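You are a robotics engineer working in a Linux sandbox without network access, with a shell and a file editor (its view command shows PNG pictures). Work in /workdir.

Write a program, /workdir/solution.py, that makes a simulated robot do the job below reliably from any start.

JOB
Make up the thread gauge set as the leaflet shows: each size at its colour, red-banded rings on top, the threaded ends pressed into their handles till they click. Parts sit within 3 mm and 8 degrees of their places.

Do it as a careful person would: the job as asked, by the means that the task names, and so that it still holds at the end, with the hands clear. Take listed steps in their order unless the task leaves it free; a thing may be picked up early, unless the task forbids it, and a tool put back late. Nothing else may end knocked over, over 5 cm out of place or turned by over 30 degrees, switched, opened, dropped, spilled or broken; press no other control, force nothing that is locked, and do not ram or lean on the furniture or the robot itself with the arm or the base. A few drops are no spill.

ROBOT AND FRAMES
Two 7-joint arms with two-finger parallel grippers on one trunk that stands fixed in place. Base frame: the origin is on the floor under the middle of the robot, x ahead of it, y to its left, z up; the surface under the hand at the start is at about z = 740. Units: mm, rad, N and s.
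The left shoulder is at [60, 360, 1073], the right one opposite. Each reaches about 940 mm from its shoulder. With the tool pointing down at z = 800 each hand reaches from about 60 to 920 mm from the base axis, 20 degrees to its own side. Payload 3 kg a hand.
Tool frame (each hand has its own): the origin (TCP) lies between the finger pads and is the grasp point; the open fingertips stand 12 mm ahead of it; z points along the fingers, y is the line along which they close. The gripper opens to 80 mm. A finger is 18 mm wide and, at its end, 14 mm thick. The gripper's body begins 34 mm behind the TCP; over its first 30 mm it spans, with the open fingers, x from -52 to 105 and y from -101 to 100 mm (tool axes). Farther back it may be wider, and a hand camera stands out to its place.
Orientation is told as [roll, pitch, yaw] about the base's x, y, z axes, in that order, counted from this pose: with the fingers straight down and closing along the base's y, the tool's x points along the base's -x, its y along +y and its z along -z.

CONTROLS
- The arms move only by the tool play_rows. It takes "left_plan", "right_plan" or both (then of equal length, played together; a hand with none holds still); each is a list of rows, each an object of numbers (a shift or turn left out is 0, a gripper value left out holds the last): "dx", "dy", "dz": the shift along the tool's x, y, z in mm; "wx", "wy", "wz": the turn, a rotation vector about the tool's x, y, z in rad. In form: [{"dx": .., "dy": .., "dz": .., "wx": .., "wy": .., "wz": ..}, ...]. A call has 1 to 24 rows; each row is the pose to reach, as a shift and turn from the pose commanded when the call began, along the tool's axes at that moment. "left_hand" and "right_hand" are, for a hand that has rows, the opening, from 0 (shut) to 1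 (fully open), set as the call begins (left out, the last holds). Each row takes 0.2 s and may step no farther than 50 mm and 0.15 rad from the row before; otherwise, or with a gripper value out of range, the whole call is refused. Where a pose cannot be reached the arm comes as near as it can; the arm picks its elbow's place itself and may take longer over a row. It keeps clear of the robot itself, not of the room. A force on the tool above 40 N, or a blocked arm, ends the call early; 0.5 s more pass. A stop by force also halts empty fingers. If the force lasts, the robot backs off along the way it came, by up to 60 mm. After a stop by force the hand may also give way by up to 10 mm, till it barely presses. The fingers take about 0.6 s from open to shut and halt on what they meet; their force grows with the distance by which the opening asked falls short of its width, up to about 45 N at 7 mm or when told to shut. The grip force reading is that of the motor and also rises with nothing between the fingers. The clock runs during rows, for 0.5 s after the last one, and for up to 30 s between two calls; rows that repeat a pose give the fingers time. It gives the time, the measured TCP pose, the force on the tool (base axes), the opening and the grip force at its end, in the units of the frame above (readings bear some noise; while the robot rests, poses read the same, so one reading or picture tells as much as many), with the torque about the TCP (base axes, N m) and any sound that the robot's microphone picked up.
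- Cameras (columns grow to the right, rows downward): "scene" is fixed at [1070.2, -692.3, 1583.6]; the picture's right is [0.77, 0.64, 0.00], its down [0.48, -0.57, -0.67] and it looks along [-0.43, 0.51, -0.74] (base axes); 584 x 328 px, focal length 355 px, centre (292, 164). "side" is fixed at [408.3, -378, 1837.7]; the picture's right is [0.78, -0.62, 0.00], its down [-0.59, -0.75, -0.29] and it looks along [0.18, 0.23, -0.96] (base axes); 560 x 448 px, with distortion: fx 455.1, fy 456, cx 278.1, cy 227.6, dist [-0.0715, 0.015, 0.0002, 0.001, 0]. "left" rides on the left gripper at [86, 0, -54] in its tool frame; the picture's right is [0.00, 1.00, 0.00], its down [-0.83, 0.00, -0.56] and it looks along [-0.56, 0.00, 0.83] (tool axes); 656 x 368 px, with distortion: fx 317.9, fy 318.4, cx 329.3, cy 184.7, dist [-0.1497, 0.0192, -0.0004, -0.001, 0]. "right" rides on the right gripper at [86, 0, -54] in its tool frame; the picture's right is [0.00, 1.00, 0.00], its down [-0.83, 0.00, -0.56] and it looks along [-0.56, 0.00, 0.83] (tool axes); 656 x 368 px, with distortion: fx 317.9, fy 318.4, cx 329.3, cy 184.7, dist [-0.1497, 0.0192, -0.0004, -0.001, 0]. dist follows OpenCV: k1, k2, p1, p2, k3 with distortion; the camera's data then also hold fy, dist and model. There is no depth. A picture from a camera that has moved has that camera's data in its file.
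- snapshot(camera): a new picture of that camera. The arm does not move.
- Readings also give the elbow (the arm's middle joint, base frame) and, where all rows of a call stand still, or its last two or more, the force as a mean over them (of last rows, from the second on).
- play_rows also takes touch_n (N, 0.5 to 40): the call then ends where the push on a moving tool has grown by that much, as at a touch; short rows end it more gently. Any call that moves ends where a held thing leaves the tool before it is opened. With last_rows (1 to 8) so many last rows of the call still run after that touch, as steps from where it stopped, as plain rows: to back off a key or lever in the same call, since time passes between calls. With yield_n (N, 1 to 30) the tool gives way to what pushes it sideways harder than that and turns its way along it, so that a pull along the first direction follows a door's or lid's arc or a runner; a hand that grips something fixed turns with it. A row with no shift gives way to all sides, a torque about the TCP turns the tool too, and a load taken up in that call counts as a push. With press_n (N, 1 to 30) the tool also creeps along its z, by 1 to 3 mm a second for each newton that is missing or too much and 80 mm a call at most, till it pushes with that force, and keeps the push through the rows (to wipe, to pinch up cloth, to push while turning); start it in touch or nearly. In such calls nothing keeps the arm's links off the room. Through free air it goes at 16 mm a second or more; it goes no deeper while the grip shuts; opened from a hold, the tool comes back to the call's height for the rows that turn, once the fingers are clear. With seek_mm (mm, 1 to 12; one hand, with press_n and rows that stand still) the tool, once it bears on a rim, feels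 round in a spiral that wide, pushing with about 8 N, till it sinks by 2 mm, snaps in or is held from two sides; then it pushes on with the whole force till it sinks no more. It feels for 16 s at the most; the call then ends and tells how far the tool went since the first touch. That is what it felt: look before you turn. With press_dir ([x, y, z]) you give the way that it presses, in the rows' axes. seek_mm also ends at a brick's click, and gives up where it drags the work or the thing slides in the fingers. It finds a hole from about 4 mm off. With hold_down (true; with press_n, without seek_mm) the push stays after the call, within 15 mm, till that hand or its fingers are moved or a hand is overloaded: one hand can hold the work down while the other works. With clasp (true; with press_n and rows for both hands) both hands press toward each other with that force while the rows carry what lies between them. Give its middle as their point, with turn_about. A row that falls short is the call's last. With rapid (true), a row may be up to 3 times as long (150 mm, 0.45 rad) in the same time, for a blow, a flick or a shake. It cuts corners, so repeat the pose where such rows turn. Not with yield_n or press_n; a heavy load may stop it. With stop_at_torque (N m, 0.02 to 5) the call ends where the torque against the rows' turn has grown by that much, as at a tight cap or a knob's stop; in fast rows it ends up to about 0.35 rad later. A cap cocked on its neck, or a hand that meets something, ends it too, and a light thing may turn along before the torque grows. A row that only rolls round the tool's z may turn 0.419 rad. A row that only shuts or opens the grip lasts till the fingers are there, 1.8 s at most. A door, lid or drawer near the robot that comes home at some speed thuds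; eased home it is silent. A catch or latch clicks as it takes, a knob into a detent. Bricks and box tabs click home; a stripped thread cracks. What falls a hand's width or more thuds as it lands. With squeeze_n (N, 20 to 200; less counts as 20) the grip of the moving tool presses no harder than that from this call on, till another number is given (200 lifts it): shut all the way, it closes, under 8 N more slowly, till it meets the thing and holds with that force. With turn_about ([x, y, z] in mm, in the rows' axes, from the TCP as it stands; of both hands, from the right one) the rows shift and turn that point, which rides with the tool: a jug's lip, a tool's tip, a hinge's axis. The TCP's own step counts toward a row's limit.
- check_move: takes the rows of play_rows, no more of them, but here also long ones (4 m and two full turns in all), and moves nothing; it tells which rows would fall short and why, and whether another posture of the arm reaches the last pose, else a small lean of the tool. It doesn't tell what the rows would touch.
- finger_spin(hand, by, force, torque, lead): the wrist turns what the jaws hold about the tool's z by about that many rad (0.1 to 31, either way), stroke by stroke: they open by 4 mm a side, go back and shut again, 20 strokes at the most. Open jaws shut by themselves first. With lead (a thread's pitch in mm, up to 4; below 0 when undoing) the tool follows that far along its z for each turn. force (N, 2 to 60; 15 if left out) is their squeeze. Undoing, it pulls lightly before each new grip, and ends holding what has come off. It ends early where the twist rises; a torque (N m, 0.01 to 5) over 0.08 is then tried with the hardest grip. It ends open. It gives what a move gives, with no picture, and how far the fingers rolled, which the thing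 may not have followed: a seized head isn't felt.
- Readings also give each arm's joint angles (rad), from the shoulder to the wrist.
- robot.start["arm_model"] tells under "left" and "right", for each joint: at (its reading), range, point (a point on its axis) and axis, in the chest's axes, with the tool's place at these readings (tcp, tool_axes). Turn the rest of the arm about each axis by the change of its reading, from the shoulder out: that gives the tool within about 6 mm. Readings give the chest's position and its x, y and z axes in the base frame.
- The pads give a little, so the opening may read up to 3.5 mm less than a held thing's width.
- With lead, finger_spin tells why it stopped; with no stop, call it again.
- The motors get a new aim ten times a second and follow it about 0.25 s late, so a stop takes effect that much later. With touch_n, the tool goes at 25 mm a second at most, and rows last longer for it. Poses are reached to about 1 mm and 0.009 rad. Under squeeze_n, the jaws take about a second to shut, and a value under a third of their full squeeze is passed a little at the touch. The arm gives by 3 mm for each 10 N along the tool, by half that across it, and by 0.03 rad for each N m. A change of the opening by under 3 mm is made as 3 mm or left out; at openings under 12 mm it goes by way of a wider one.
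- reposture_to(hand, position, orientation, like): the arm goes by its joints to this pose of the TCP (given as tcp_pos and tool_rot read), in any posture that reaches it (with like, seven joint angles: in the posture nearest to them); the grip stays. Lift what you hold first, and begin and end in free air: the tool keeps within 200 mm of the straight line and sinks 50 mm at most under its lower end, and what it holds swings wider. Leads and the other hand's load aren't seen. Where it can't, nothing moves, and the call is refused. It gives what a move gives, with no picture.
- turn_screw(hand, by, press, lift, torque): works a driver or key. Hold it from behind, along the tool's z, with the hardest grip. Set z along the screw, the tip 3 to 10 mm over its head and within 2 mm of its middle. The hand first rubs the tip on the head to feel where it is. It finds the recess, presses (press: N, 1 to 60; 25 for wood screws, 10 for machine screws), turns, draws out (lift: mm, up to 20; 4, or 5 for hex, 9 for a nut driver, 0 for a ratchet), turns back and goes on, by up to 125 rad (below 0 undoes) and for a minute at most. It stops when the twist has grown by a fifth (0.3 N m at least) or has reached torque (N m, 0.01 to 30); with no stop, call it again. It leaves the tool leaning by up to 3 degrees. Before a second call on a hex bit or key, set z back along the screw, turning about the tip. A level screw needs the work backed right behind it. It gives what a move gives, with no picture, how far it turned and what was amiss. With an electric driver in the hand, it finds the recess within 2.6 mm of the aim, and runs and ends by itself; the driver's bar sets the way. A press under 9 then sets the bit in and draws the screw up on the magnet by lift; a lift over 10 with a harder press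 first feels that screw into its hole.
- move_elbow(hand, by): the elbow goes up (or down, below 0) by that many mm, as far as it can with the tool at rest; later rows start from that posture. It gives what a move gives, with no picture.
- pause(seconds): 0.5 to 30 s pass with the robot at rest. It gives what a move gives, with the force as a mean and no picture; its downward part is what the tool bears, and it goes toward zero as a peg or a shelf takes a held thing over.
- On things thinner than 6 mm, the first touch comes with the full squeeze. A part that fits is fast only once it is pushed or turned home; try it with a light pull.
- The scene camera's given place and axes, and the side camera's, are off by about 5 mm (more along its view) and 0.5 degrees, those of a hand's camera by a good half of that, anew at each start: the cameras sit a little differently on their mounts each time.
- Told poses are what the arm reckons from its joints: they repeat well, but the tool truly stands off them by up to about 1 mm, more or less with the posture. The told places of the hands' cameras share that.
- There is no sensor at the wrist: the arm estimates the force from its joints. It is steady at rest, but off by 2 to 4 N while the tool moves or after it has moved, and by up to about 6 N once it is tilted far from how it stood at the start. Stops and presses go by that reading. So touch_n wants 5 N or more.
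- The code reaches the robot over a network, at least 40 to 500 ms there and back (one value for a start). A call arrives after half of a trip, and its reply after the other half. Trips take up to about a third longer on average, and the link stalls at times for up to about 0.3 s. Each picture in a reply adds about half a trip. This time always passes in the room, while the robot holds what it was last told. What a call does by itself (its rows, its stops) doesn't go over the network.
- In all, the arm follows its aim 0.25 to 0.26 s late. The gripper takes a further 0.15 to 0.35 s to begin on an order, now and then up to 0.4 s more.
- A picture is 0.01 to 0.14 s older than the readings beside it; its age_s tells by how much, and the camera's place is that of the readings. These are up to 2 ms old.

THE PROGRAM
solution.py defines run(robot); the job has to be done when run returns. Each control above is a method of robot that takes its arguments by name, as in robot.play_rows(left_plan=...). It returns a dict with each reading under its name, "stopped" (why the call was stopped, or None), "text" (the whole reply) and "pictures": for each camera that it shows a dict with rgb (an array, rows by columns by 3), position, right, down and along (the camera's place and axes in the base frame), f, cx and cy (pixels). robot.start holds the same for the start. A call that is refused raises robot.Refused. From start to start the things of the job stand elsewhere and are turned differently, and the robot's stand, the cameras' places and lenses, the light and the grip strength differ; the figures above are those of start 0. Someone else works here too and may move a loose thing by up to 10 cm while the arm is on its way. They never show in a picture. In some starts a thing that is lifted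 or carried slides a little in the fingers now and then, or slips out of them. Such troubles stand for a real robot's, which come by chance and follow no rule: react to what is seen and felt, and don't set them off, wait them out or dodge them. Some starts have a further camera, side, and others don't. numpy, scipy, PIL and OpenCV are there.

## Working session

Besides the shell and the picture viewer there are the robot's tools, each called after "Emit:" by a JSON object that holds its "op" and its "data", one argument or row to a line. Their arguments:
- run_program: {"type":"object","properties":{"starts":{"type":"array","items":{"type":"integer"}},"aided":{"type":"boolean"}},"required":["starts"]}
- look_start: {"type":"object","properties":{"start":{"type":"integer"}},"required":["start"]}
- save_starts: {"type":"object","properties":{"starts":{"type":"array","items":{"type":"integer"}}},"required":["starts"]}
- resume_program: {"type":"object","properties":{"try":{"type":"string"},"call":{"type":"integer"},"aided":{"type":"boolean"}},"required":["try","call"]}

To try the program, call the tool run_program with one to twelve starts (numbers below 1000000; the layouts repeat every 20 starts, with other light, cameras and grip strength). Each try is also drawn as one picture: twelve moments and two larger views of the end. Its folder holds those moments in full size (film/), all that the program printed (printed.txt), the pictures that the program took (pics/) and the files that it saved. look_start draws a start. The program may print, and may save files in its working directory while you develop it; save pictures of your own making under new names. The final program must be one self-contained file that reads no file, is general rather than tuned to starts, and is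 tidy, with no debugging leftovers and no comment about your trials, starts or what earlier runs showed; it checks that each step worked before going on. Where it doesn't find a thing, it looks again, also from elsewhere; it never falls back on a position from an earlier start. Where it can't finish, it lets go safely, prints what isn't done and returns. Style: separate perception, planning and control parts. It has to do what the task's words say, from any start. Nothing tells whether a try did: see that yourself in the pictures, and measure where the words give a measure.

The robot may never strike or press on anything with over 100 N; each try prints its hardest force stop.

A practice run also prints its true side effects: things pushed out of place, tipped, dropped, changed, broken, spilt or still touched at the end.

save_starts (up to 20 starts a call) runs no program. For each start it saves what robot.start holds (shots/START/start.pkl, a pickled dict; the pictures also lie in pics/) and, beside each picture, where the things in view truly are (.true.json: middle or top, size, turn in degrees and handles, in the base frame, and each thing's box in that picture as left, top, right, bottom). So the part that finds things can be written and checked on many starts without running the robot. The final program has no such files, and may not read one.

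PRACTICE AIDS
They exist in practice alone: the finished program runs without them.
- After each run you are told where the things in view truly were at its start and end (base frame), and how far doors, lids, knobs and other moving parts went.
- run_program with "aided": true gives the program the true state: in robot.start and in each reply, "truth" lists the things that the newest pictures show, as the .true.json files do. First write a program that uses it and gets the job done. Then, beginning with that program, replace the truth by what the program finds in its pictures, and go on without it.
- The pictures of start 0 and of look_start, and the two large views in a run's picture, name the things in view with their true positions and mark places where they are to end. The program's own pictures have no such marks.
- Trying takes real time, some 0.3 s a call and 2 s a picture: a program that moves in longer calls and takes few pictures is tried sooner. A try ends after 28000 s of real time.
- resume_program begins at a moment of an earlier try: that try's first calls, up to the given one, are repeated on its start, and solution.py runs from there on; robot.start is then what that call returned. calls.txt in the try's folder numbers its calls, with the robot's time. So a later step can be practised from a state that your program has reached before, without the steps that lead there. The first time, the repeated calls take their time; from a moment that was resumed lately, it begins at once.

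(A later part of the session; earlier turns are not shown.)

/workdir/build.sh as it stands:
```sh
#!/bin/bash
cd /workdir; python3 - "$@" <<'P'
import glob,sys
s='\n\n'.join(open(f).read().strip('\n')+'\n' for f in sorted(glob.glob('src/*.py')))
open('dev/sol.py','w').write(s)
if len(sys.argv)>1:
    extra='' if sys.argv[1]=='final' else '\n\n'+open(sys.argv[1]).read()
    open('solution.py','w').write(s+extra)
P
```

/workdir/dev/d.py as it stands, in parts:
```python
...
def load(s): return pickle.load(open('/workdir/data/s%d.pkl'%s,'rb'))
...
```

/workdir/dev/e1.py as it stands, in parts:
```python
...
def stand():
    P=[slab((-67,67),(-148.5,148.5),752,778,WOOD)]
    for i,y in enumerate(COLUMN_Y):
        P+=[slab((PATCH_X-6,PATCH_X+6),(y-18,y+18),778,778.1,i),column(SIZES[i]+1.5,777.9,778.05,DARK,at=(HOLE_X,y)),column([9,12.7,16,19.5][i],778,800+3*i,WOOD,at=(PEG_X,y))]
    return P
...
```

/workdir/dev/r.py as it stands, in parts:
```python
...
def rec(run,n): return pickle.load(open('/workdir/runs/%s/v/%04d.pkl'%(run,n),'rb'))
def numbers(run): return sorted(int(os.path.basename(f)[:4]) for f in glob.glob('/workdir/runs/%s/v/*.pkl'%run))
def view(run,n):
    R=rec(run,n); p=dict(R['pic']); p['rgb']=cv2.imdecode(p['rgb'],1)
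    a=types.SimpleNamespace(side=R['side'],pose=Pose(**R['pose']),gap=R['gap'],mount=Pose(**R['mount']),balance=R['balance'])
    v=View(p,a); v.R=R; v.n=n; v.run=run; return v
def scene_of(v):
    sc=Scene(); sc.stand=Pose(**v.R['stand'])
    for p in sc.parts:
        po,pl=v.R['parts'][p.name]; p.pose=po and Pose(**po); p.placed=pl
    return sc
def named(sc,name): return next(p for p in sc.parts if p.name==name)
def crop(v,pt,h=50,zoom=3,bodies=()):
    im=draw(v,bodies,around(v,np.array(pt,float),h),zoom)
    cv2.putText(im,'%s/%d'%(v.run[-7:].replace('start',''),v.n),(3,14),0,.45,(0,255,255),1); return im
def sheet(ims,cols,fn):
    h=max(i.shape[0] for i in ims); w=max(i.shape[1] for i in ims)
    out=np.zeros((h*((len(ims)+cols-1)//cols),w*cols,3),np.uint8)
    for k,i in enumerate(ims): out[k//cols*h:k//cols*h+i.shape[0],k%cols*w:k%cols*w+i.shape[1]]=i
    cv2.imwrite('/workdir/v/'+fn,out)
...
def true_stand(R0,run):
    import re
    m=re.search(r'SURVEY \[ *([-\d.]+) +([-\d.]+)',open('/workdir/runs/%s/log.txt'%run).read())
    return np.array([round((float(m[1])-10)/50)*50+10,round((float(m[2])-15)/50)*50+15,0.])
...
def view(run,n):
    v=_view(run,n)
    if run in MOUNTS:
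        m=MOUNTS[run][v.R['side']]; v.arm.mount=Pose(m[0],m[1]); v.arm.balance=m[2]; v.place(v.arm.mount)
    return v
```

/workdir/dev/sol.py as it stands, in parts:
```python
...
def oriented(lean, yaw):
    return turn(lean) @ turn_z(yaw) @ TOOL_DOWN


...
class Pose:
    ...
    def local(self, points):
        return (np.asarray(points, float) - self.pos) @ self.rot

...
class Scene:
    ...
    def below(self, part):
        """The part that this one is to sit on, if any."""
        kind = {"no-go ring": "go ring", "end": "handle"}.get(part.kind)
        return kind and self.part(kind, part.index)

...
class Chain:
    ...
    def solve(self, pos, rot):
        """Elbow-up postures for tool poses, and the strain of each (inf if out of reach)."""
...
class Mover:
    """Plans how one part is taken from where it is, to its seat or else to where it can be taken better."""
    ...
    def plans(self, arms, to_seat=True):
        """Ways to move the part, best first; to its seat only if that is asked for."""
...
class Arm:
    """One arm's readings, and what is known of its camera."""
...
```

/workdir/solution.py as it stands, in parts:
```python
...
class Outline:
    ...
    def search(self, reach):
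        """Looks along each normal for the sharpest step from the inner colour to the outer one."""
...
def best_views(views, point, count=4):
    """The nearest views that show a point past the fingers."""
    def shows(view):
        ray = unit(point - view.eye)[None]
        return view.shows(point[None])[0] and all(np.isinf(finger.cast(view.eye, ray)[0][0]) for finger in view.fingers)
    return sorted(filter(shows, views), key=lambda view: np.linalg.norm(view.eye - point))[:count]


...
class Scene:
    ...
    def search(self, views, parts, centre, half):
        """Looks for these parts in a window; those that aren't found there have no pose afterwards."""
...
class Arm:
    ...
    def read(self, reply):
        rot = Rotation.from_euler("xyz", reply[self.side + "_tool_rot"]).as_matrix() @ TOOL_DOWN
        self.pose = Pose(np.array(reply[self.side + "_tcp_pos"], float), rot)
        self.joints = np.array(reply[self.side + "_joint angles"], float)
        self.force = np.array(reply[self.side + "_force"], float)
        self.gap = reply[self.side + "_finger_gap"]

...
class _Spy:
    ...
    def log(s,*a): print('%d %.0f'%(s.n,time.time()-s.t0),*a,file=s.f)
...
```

```bash
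cd /workdir; ./build.sh final; cat > dev/e37.py <<'E'
from r import *
import re
np.set_printoptions(precision=0,suppress=True,linewidth=200)
ims=[]
for run in sys.argv[1:]:
    L=open('/workdir/runs/%s/log.txt'%run).read().split('\n'); N=numbers(run); st=true_stand(None,run)
    for i,l in enumerate(L):
        if m:=re.search(r'== (M\d+ [-a-z ]+) clock',l): name=m[1]
        if 'INJECT' in l:
            n=int(l.split()[0]); p=np.array(re.search(r'\[(.*?)\]',l)[1].split(),float)
            ks=[k for k in N if k>n][:2]; t=rec(run,ks[1])['truth'].get(name); c=np.array(t['centre'])
            sk=next(x for x in L[i:] if 'SEEK '+name in x or 'SURVEY' in x)
            print(run[-2:],ks[0],name.ljust(14),'from',p-st,'landed',c-st,t['tilt'],'|',sk.split(name)[-1][:40])
            if 'None' in sk or t['tilt']>100 or c[2]>775: ims.append(crop(best_views([view(run,k) for k in ks],c,1)[0] if best_views([view(run,k) for k in ks],c,1) else view(run,ks[0]),c,50,2.5))
sheet(ims,5,'a.png')
E
cd dev; python3 e37.py 020_start11 020_start12 020_start15 020_start17 020_start19
```

```text
11 136 M20 no-go ring from [  -6. -148.  860.] landed [  -9. -188.  758.] 180 |  None
11 217 M16 no-go ring from [-123.  181.  824.] landed [-123.  180.  758.] 0 |  err [ 0.2  0.  -0.1] t1/0
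11 261 M12 no-go ring from [-18. 112. 863.] landed [-18. 113. 797.] 0 |  err [ 0.3  0.4 -0.5] t1/0
11 974 M12 handle     from [ 43. 114. 870.] landed [ 42. 114. 800.] 0 |  err [-0.2 -0.9 -0.6] t0/0
11 997 M16 handle     from [102. 116. 865.] landed [102. 116. 789.] 0 |  err [ 0.6 -0.3  0.2] t1/0
11 1088 M16 end        from [ 30.  97. 902.] landed [  5.  84. 786.] 90 |  err [-0.9 -0.6  0. ] t90/90
11 1303 M12 end        from [ 46. 120. 914.] landed [ 42. 114. 854.] 1 |  err [ 0.6 -0.5 -3. ] t0/1
12 55 M16 go ring    from [ -1. 146. 834.] landed [ -1. 191. 760.] 180 |  err [-0.5 -0.3 -0.5] t0/180
12 829 M24 no-go ring from [-19. -99. 874.] landed [-19. -99. 805.] 0 |  err [ 0.4 -0.4 -1.8] t1/0
12 963 M12 handle     from [ 59. 167. 879.] landed [ 42. 208. 760.] 90 |  err [-0.  -0.9  0. ] t90/90
12 1068 M16 end        from [ 19. 164. 851.] landed [ 58. 185. 760.] 90 |  err [-0.7 -0.6  0. ] t90/90
12 1140 M12 end        from [ 48. 118. 915.] landed [ 46. 114. 854.] 12 |  None
15 76 M20 go ring    from [-77. -72. 836.] landed [-87. -72. 774.] 35 |  err [-0.2 -0.5 -1.1] t30/35
15 131 M24 no-go ring from [ -30. -122.  862.] landed [ -29. -164.  774.] 34 |  err [ 0.6 -0.9 -2.4] t33/34
15 166 M20 no-go ring from [  -9. -121.  868.] landed [  -8. -120.  818.] 0 |  None
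15 910 M12 handle     from [ 62. 179. 919.] landed [ 64. 180. 789.] 0 |  err [-1.2 -1.2 -0.1] t0/0
15 1072 M16 end        from [ 10. 138. 883.] landed [ 14. 121. 786.] 90 |  err [-1.3 -2.   0. ] t90/90
15 1317 M24 end        from [  36. -114.  920.] landed [ -38. -206.  764.] 90 |  err [-0.9 -0.1  0. ] t90/90
17 38 M12 go ring    from [-42. 119. 846.] landed [-42. 119. 785.] 0 |  err [-0.3  0.1 -0.3] t0/0
17 94 M20 go ring    from [-34. -76. 856.] landed [-36. -73. 802.] 39 |  err [-0.1  0.1 -1.9] t36/39
17 129 M24 go ring    from [  -2. -162.  836.] landed [  -2. -167.  776.] 33 |  err [ 0.5 -0.2 -2.5] t32/33
17 224 M12 no-go ring from [-17. 114. 838.] landed [-18. 114. 797.] 0 |  err [-0.5 -0.4  0.1] t1/0
17 286 M20 handle     from [  50. -136.  897.] landed [  50. -135.  815.] 0 |  err [ 0.5  0.4 -0.5] t1/0
19 74 M20 go ring    from [-141. -105.  790.] landed [-142. -105.  757.] 20 |  err [ 0.3 -0.5  0. ] t20/20
19 128 M24 no-go ring from [ -64. -150.  845.] landed [ -68. -158.  776.] 40 |  err [ 1.   0.2 -7.7] t29/40
19 164 M20 no-go ring from [-12. -64. 886.] landed [  4. -52. 811.] 20 |  None
19 323 M16 handle     from [ -1. 169. 840.] landed [  3. 184. 762.] 90 |  err [-0.1  0.2  0.4] t89/90
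19 401 M12 handle     from [ 56. 154. 867.] landed [ 54. 205. 760.] 90 |  err [-0.4 -0.4  0.3] t90/90
19 464 M20 handle     from [  66. -142.  906.] landed [ 122. -148.  764.] 90 |  err [ 0.4 -0.1  0.1] t91/90
```

View /workdir/v/a.png

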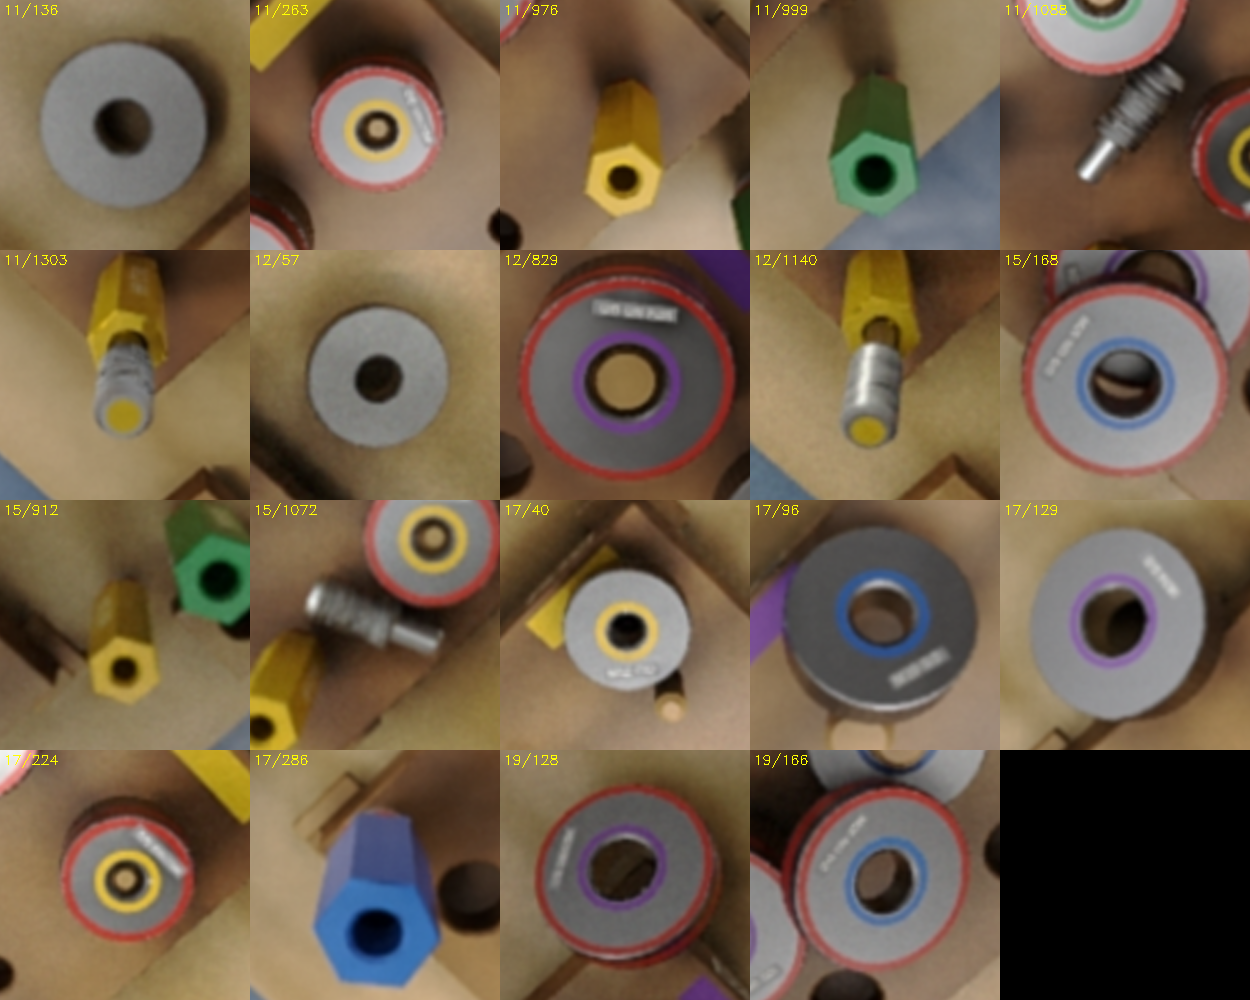

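```bash
cd /workdir
cat > dev/e38.py <<'E'
from r import *
for run,n,name,s in(('020_start11',1088,'M16 end',11),('020_start15',1072,'M16 end',15)):
    N=numbers(run); v=view(run,[k for k in N if k>n][4]); sc=scene_of(v); p=named(sc,name); A=[Arm(load(s)['start'],x) for x in('left','right')]
    print(run,sc.stand.local(p.pose.pos),p.pose.rot[:,2],[q.name for q in sc.parts if q.placed and q.kind=='end'])
    for k in range(6):
        M=Mover(sc,p); P=M.plans(A,False); print('  fingers fit',len(M.openings),'plans',len(P),P and round(P[0].cost,1))
        if P: break
        free=[q for q in sc.parts if q is not p and q.pose and not(q.kind=='end' and q.placed) and not any(o.placed and sc.below(o) is q for o in sc.parts)]
        q=min(free,key=lambda q:np.linalg.norm((q.pose.pos-p.pose.pos)[:2])); print('  remove',q.name); q.placed=False; q.pose=None
A=[Arm(load(11)['start'],x) for x in('left','right')]
for x,z in((450,1000),(550,1000),(450,1080)):
  for a in A:
    yaws=np.radians(np.arange(0,360,45)); rots=oriented(np.tile([-a.chain.sign*np.pi/2,0,0],(8,1)),yaws)
    j,st=a.chain.solve(np.tile([x,0,z],(8,1)).astype(float),rots); print(x,z,a.side,rots[0,:,2],st)
E
cd dev; python3 e38.py
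```

```text
020_start11 [  4.19  83.14 786.28] [-0.99 -0.11  0.  ] ['M24 end']
  fingers fit 8 plans 0 []
  remove M12 no-go ring
  fingers fit 20 plans 0 []
  remove M12 go ring
  fingers fit 50 plans 0 []
  remove M16 no-go ring
  fingers fit 58 plans 0 []
  remove M16 go ring
  fingers fit 186 plans 240 5.6
020_start15 [ 13.73 119.98 786.38] [ 0.35 -0.94  0.  ] ['M20 end']
  fingers fit 174 plans 0 []
  remove M12 handle
  fingers fit 234 plans 0 []
  remove M12 no-go ring
  fingers fit 234 plans 0 []
  remove M12 go ring
  fingers fit 476 plans 240 4.4
450 1000 left [ 0. -1. -0.] [0.31 0.31 0.31  inf  inf 0.68 0.31 0.31]
450 1000 right [ 0.  1. -0.] [0.31 0.31 0.31 0.68  inf  inf 0.31 0.31]
550 1000 left [ 0. -1. -0.] [0.27 0.27 0.27  inf  inf 0.44 0.27 0.27]
550 1000 right [ 0.  1. -0.] [0.27 0.27 0.27 0.44  inf  inf 0.27 0.27]
450 1080 left [ 0. -1. -0.] [0.3  0.3  0.3   inf  inf 0.38 0.3  0.3 ]
450 1080 right [ 0.  1. -0.] [0.3  0.3  0.3  0.38  inf  inf 0.3  0.3 ]
```

```bash
cd /workdir && ls && wc -l src/*.py solution.py && diff solution.py v/good_ctx6a.py && echo same
```

```text
build.sh
data
dev
mont.py
pics
runs
shots
solution.py
src
start0
tab.py
v
    15 src/00_head.py
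   103 src/10_geometry.py
    83 src/12_solids.py
   141 src/14_models.py
    20 src/19_colour.py
    89 src/20_view.py
   149 src/24_fit.py
   102 src/25_gleam.py
   259 src/26_search.py
   199 src/28_scene.py
    72 src/40_chain.py
    76 src/42_terrain.py
    99 src/44_grasps.py
   204 src/46_planner.py
   122 src/60_arm.py
   241 src/70_hands.py
   215 src/80_job.py
  2221 solution.py
  4410 total
same
```

```bash
cd /workdir && cat src/00_head.py src/10_geometry.py src/12_solids.py src/14_models.py
```

```text
"""Makes up the thread gauge set in the leaflet's order: go rings, no-go rings, handles, ends.

Perception fits models of the stand and the parts to the hand cameras' pictures.
Planning picks views, grasps and placings that the arm reaches and that keep clear of the rest.
Control moves the arms, feels for contact, and checks each step before the next one.
Units are mm, rad and N, in the base frame unless a name says otherwise.
"""

from dataclasses import dataclass, replace

import cv2
import numpy as np
from scipy import ndimage
from scipy.optimize import linear_sum_assignment
from scipy.spatial.transform import Rotation
# ======================================================================================
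# Geometry
# ======================================================================================

UP = np.array([0.0, 0.0, 1.0])
TOOL_DOWN = np.diag([-1.0, 1.0, -1.0])


def unit(v):
    v = np.asarray(v, float)
    return v / (np.linalg.norm(v, axis=-1, keepdims=True) + 1e-12)


def turn(rotvec):
    """Rotation matrices of rotation vectors."""
    rotvec = np.asarray(rotvec, float)
    return Rotation.from_rotvec(rotvec.reshape(-1, 3)).as_matrix().reshape(rotvec.shape + (3,))


def rotvec_of(rot):
    return Rotation.from_matrix(rot.reshape(-1, 3, 3)).as_rotvec().reshape(rot.shape[:-1])


def turn_z(angle):
    return turn(np.asarray(angle, float)[..., None] * UP)


def heading(angle):
    """Level unit vectors at these azimuths."""
    angle = np.asarray(angle, float)
    return np.stack([np.cos(angle), np.sin(angle), np.zeros_like(angle)], -1)


def wrap(angle, period=2 * np.pi):
    return (angle + period / 2) % period - period / 2


def swing(a, b):
    """Rotation vectors of the shortest turns from the directions a to b."""
    axis = np.cross(a, b)
    angle = np.arctan2(np.linalg.norm(axis, axis=-1), np.sum(a * b, -1))
    return unit(axis) * angle[..., None]


def frame(z, x):
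    """Rotation matrices with this z axis and an x axis as near to x as can be."""
    z, x = np.broadcast_arrays(unit(z), np.asarray(x, float))
    y = unit(np.cross(z, x))
    return np.stack([np.cross(y, z), y, z], -1)


def apply(rot, v):
    return np.einsum("...ij,...j->...i", rot, v)


def lean_and_yaw(rot):
    """Splits tool orientations into a yaw of the tool pointing down, followed by a lean."""
    lean = swing(-UP, rot[..., 2])
    flat = turn(-lean) @ rot @ TOOL_DOWN
    return lean, np.arctan2(flat[..., 1, 0], flat[..., 0, 0])


def oriented(lean, yaw):
    return turn(lean) @ turn_z(yaw) @ TOOL_DOWN


@dataclass(eq=False)
class Pose:
    """A position and an orientation, or arrays of them."""

    pos: np.ndarray
    rot: np.ndarray

    def world(self, points):
        return np.asarray(points, float) @ self.rot.T + self.pos

    def local(self, points):
        return (np.asarray(points, float) - self.pos) @ self.rot

    def shifted(self, shift):
        return Pose(self.pos + shift, self.rot)

    def __mul__(self, other):
        return Pose(self.pos + apply(self.rot, other.pos), self.rot @ other.rot)

    def __getitem__(self, index):
        return Pose(self.pos[index], self.rot[index])

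    def inverse(self):
        return Pose(-self.pos @ self.rot, self.rot.T)


def stacked(poses):
    return Pose(np.array([pose.pos for pose in poses]), np.array([pose.rot for pose in poses]))


def combinations(*choices):
    """Arrays that together run through all combinations of the choices."""
    return [grid.ravel() for grid in np.meshgrid(*choices, indexing="ij")]


def tilt_of(pose):
    return np.arccos(np.clip(pose.rot[..., 2, 2], -1, 1))
class Prism:
    """A convex piece of one colour, upright in its body's frame."""

    def __init__(self, corners, low, high, colour):
        self.corners, self.low, self.high, self.colour = np.array(corners, float), low, high, colour
        self.sides = np.roll(self.corners, -1, 0) - self.corners
        outward = unit(self.sides[:, ::-1] * [1, -1])
        self.normals = np.r_[np.c_[outward, np.zeros(len(outward))], [UP, -UP]]
        self.offsets = np.r_[(outward * self.corners).sum(1), high, -low]

    def depth(self, eye, rays):
        """How far along each ray the piece is met (inf where it is missed)."""
        rate = rays @ self.normals.T + 1e-12
        cross = (self.offsets - eye @ self.normals.T) / rate
        enter = np.where(rate < 0, cross, 0).max(1)
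        return np.where(enter < np.where(rate > 0, cross, np.inf).min(1), enter, np.inf)

    def clearance(self, points):
        """About how far the points lie outside the piece."""
        return (points @ self.normals.T - self.offsets).max(-1)

    def vertices(self):
        return np.array([(x, y, z) for x, y in self.corners for z in (self.low, self.high)])

    def rim(self, spacing):
        """Points round the cross-section, and the way along it at each."""
        counts = np.ceil(np.linalg.norm(self.sides, axis=1) / spacing).astype(int)
        side = np.repeat(np.arange(len(counts)), counts)
        share = np.concatenate([(np.arange(count) + 0.5) / count for count in counts])
        return self.corners[side] + share[:, None] * self.sides[side], unit(self.sides[side])

    def skin(self, spacing):
        """Points all over the piece's faces."""
        rim = np.r_[self.corners, self.rim(spacing)[0]]
        heights = np.linspace(self.low, self.high, int(np.ceil((self.high - self.low) / spacing)) + 1)
        flat = np.transpose(combinations(*map(np.arange, self.corners.min(0) + spacing / 2, self.corners.max(0), [spacing] * 2)))
        flat = flat[(flat @ self.normals[:-2, :2].T < self.offsets[:-2]).all(1)]
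        layers = [(rim, z) for z in heights] + [(flat, self.low), (flat, self.high)]
        return np.concatenate([np.c_[points, np.full(len(points), z)] for points, z in layers])

    def edges(self, eye, spacing):
        """Points on the rims and on the flanks' outline as seen from eye, and their tangents."""
        flat, along = self.rim(spacing)
        levels = (self.low, self.high) if self.high - self.low > 0.5 else (self.high,)
        points = [np.c_[flat, np.full(len(flat), z)] for z in levels]
        tangents = [np.c_[along, np.zeros(len(flat))]] * len(levels)
        facing = self.normals[:-2] @ eye > self.offsets[:-2]
        count = int((self.high - self.low) / spacing + 0.5)
        heights = self.low + (self.high - self.low) * (np.arange(count) + 0.5) / max(count, 1)
        for corner in self.corners[facing != np.roll(facing, 1)]:
            points.append(np.c_[np.tile(corner, (count, 1)), heights])
            tangents.append(np.tile(UP, (count, 1)))
        return np.concatenate(points), np.concatenate(tangents)


def column(width, low, high, colour, sides=None, at=(0, 0)):
    """A regular prism, this wide across its flats; round unless its sides are counted."""
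    sides = sides or 4 * max(4, round(width / 5))
    corners = heading((np.arange(sides) + 0.5) * 2 * np.pi / sides)[:, :2]
    return Prism(corners * width / 2 / np.cos(np.pi / sides) + at, low, high, colour)


def slab(xs, ys, low, high, colour):
    (x0, x1), (y0, y1) = sorted(xs), sorted(ys)
    return Prism([(x0, y0), (x1, y0), (x1, y1), (x0, y1)], low, high, colour)


@dataclass
class Body:
    pieces: list
    pose: Pose

    def cast(self, eye, rays):
        """The depth and the colour of what each ray meets first."""
        eye, rays = self.pose.local(eye), rays @ self.pose.rot
        depths = np.array([piece.depth(eye, rays) for piece in self.pieces])
        depth = depths.min(0)
        colours = np.array([piece.colour for piece in self.pieces])[depths.argmin(0)]
        return depth, np.where(np.isfinite(depth), colours, ANY)

    def clearance(self, points):
        points = self.pose.local(points)
        return np.min([piece.clearance(points) for piece in self.pieces], 0)
# ======================================================================================
# What the things look like
# ======================================================================================

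YELLOW, GREEN, BLUE, PURPLE, RED, DARK, ORANGE, STEEL, DULL, ANY = range(10)
SIZES = (12, 16, 20, 24)
KINDS = ("go ring", "no-go ring", "handle", "end")

TABLE_Z, MAT_Z, BLOCK_Z, STAND_Z = 740.0, 752.0, 769.0, 778.0
MAT_HALF, STAND_HALF = np.array([130.0, 400.0]), np.array([66.5, 146.0])
COLUMN_Y = (113.2, 50.0, -21.1, -99.2)
PATCH_X, PEG_X, HOLE_X = -57.8, -18.6, 42.0
HOLE_DEPTH, SHANK_LENGTH, SOCKET_DEPTH, UNPRESSED, BLOCK_FLOOR_Z = 15.0, 14.0, 15.0, 4.5, 753.5
LEAFLET_WIDTH, LEAFLET_LENGTH, LEAFLET_LEAN = 420.0, 305.0, np.radians(28)
HANDLE_BLOCKS = ((95, 275), (95, 205), (95, -275), (95, -205))
END_BLOCKS = ((45, 365), (-40, 365), (45, -365), (-40, -365))


def peg_height(index):
    return 22.0 + 3 * index


def face(width, z, colour, layer, **options):
    """A mark on a top face; later layers cover earlier ones."""
    return column(width, z, z + 0.02 * layer, colour, **options)


def stand_pieces():
    pieces = [slab((-66.5, 66.5), (-146, 146), MAT_Z, STAND_Z, DULL)]
    for i, (size, y) in enumerate(zip(SIZES, COLUMN_Y)):
        pieces += [slab((PATCH_X - 6, PATCH_X + 6), (y - 18, y + 18), STAND_Z, STAND_Z + 0.02, i),
                   face(size + 1.2, STAND_Z, DARK, 1, at=(HOLE_X, y)),
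                   column(0.8 * size, STAND_Z, STAND_Z + peg_height(i), DULL, at=(PEG_X, y))]
    return pieces


def mat_pieces():
    pieces = [slab(MAT_HALF[0] * np.array([-1, 1]), MAT_HALF[1] * np.array([-1, 1]), TABLE_Z, MAT_Z, DULL)]
    for size, handle_at, end_at in zip(SIZES, HANDLE_BLOCKS, END_BLOCKS):
        for at, hole, width in ((handle_at, size + 0.8, size + 16.6), (end_at, 0.56 * size + 0.9, 0.56 * size + 18.9)):
            pieces += [column(width, MAT_Z, BLOCK_Z, DULL, 4, at), face(hole, BLOCK_Z, DARK, 1, at=at)]
    for x in (-1, 1):
        for y in (-1, 1):
            pieces += [slab((67 * x, 73 * x), (127 * y, 153 * y), MAT_Z, MAT_Z + 10, DULL),
                       slab((48 * x, 73 * x), (147 * y, 153 * y), MAT_Z, MAT_Z + 10, DULL)]
    return pieces


def leaflet_body(foot):
    """The leaflet's panel, leaning back from the middle of its front edge."""
    panel = slab((0, 4), (-LEAFLET_WIDTH / 2 - 3, LEAFLET_WIDTH / 2 + 3), 0, LEAFLET_LENGTH, DULL)
    return Body([panel], foot * Pose(np.array([0, 0, 4.0]), turn([0, LEAFLET_LEAN, 0])))


class Part:
    """One of the sixteen parts. Its frame has the origin in its middle and z upward as it is to sit."""

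    def __init__(self, kind, index):
        self.kind, self.index, self.size = kind, index, SIZES[index]
        self.name = f"M{self.size} {kind}"
        self.pose, self.views, self.last_seen = None, [], None
        self.placed = self.squared = self.clicked = False
        self.failed_grasps, self.false_places, self.setbacks = [], [], 0
        if kind == "handle":
            self.width, self.length, self.stem = self.size + 5.0, 75.0, self.size - 1.0
        elif kind == "end":
            self.width, self.length, self.stem = float(self.size), 33 + self.size / 2, 0.56 * self.size
        else:
            self.width = (37.0, 44.0, 52.3, 57.3)[index]
            self.length = 14.0 + 2 * index if kind == "go ring" else 11.0 + index
        self.is_ring = kind.endswith("ring")
        self.pieces = self.shape()

    def shape(self):
        top, size, shank = self.length / 2, self.size, 0.56 * self.size
        if self.kind == "handle":
            return [column(size - 1, -top, 15 - top, STEEL), column(self.width, 15 - top, 19 - top, RED),
                    column(self.width, 19 - top, top, self.index, 6), face(shank + 1, top, DARK, 1)]
        if self.kind == "end":
            return [column(shank, -top, SHANK_LENGTH - top, STEEL), column(0.94 * size, SHANK_LENGTH - top, top - 2, STEEL),
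                    column(0.86 * size, top - 2, top, STEEL), face(0.88 * size - 2.8, top, self.index, 1)]
        faces = [(self.width, STEEL)] if self.kind == "go ring" else [(self.width, RED), (self.width - 5.2, STEEL)]
        faces += [(0.84 * size + 8.3, self.index), (max(0.84 * size + 1.1, 12.2), DARK)]
        return [column(self.width, -top, top, DULL)] + [face(w, top, c, n + 1) for n, (w, c) in enumerate(faces)]

    def body(self, pose=None):
        return Body(self.pieces, pose or self.pose)

    def put(self, pose, views=()):
        """Notes its pose and the views that show it there."""
        self.pose, self.views, self.last_seen = pose, list(views), pose.pos

    def forget(self):
        self.pose, self.views = None, []

    def distrust(self, tools):
        """A cost for tool poses, in the part's frame, that are like grasps which have failed."""
        costs = np.zeros(len(tools.pos))
        for failed in self.failed_grasps:
            apart = np.linalg.norm(rotvec_of(tools.rot @ failed.rot.T), axis=1) / 0.3 + np.linalg.norm(tools.pos - failed.pos, axis=1) / 12
            costs += 3 * np.exp(-apart ** 2)
        return costs

    def entry(self):
        """How far it goes down from first meeting its peg or hole until the hand leaves it."""
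        if self.is_ring:
            return STAND_Z + peg_height(self.index) - (self.seat()[2] - self.length / 2)
        return HOLE_DEPTH if self.kind == "handle" else SOCKET_DEPTH - UNPRESSED

    def seat(self):
        """Where its middle is to be, in the stand's frame."""
        if self.is_ring:
            x, bottom = PEG_X, STAND_Z + (0 if self.kind == "go ring" else Part("go ring", self.index).length)
        else:
            x, bottom = HOLE_X, STAND_Z - HOLE_DEPTH + (0 if self.kind == "handle" else 75 - SOCKET_DEPTH)
        return np.array([x, COLUMN_Y[self.index], bottom + self.length / 2])


FINGER = [Prism([(0, 11.5), (0, -6), (15.5, -6), (15, 11.5)], -9.3, 9.3, DULL),
          Prism([(3, -6), (12, -36), (29, -36), (27, -22), (15.5, -6)], -10.5, 10.5, DULL)]

PALM = [slab((-22, 22), (-101, 101), -56, -34, DULL), slab((-33, 33), (-101, 101), -100, -56, DULL),
        slab((-52, -20), (-16, 16), -76, -42, DULL), slab((70, 105), (-16, 16), -80, -45, DULL),
        slab((20, 105), (-16, 16), -105, -62, DULL), column(100, -115, -100, DULL),
        column(180, -160, -115, DULL, 12), column(140, -270, -160, DULL, 8)]
CAMERA = Pose(np.array([86.0, 0, -54]), frame([-0.56, 0, 0.83], [0, 1, 0]))


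def fingertip_drop(tilt):
    """How far below the TCP the fingers reach when the tool is tilted about their closing line."""
    return 11.5 * np.cos(tilt) + 9.3 * np.abs(np.sin(tilt)) + 0.6


def finger_frames(tool, gap):
    """For each finger: x outward from its pad, y along the tool's z, z across."""
    return {s: tool * Pose(np.array([0, s * gap / 2, 0]), np.array([[0, 0, s], [s, 0, 0], [0, 1.0, 0]])) for s in (-1, 1)}


def pad_face(side):
    """The black face of a finger's pad that the hand's camera sees."""
    return [slab((0, 9.6), (-5.6, 9.45), 9 * side - 0.01, 9 * side + 0.01, DARK)]
```

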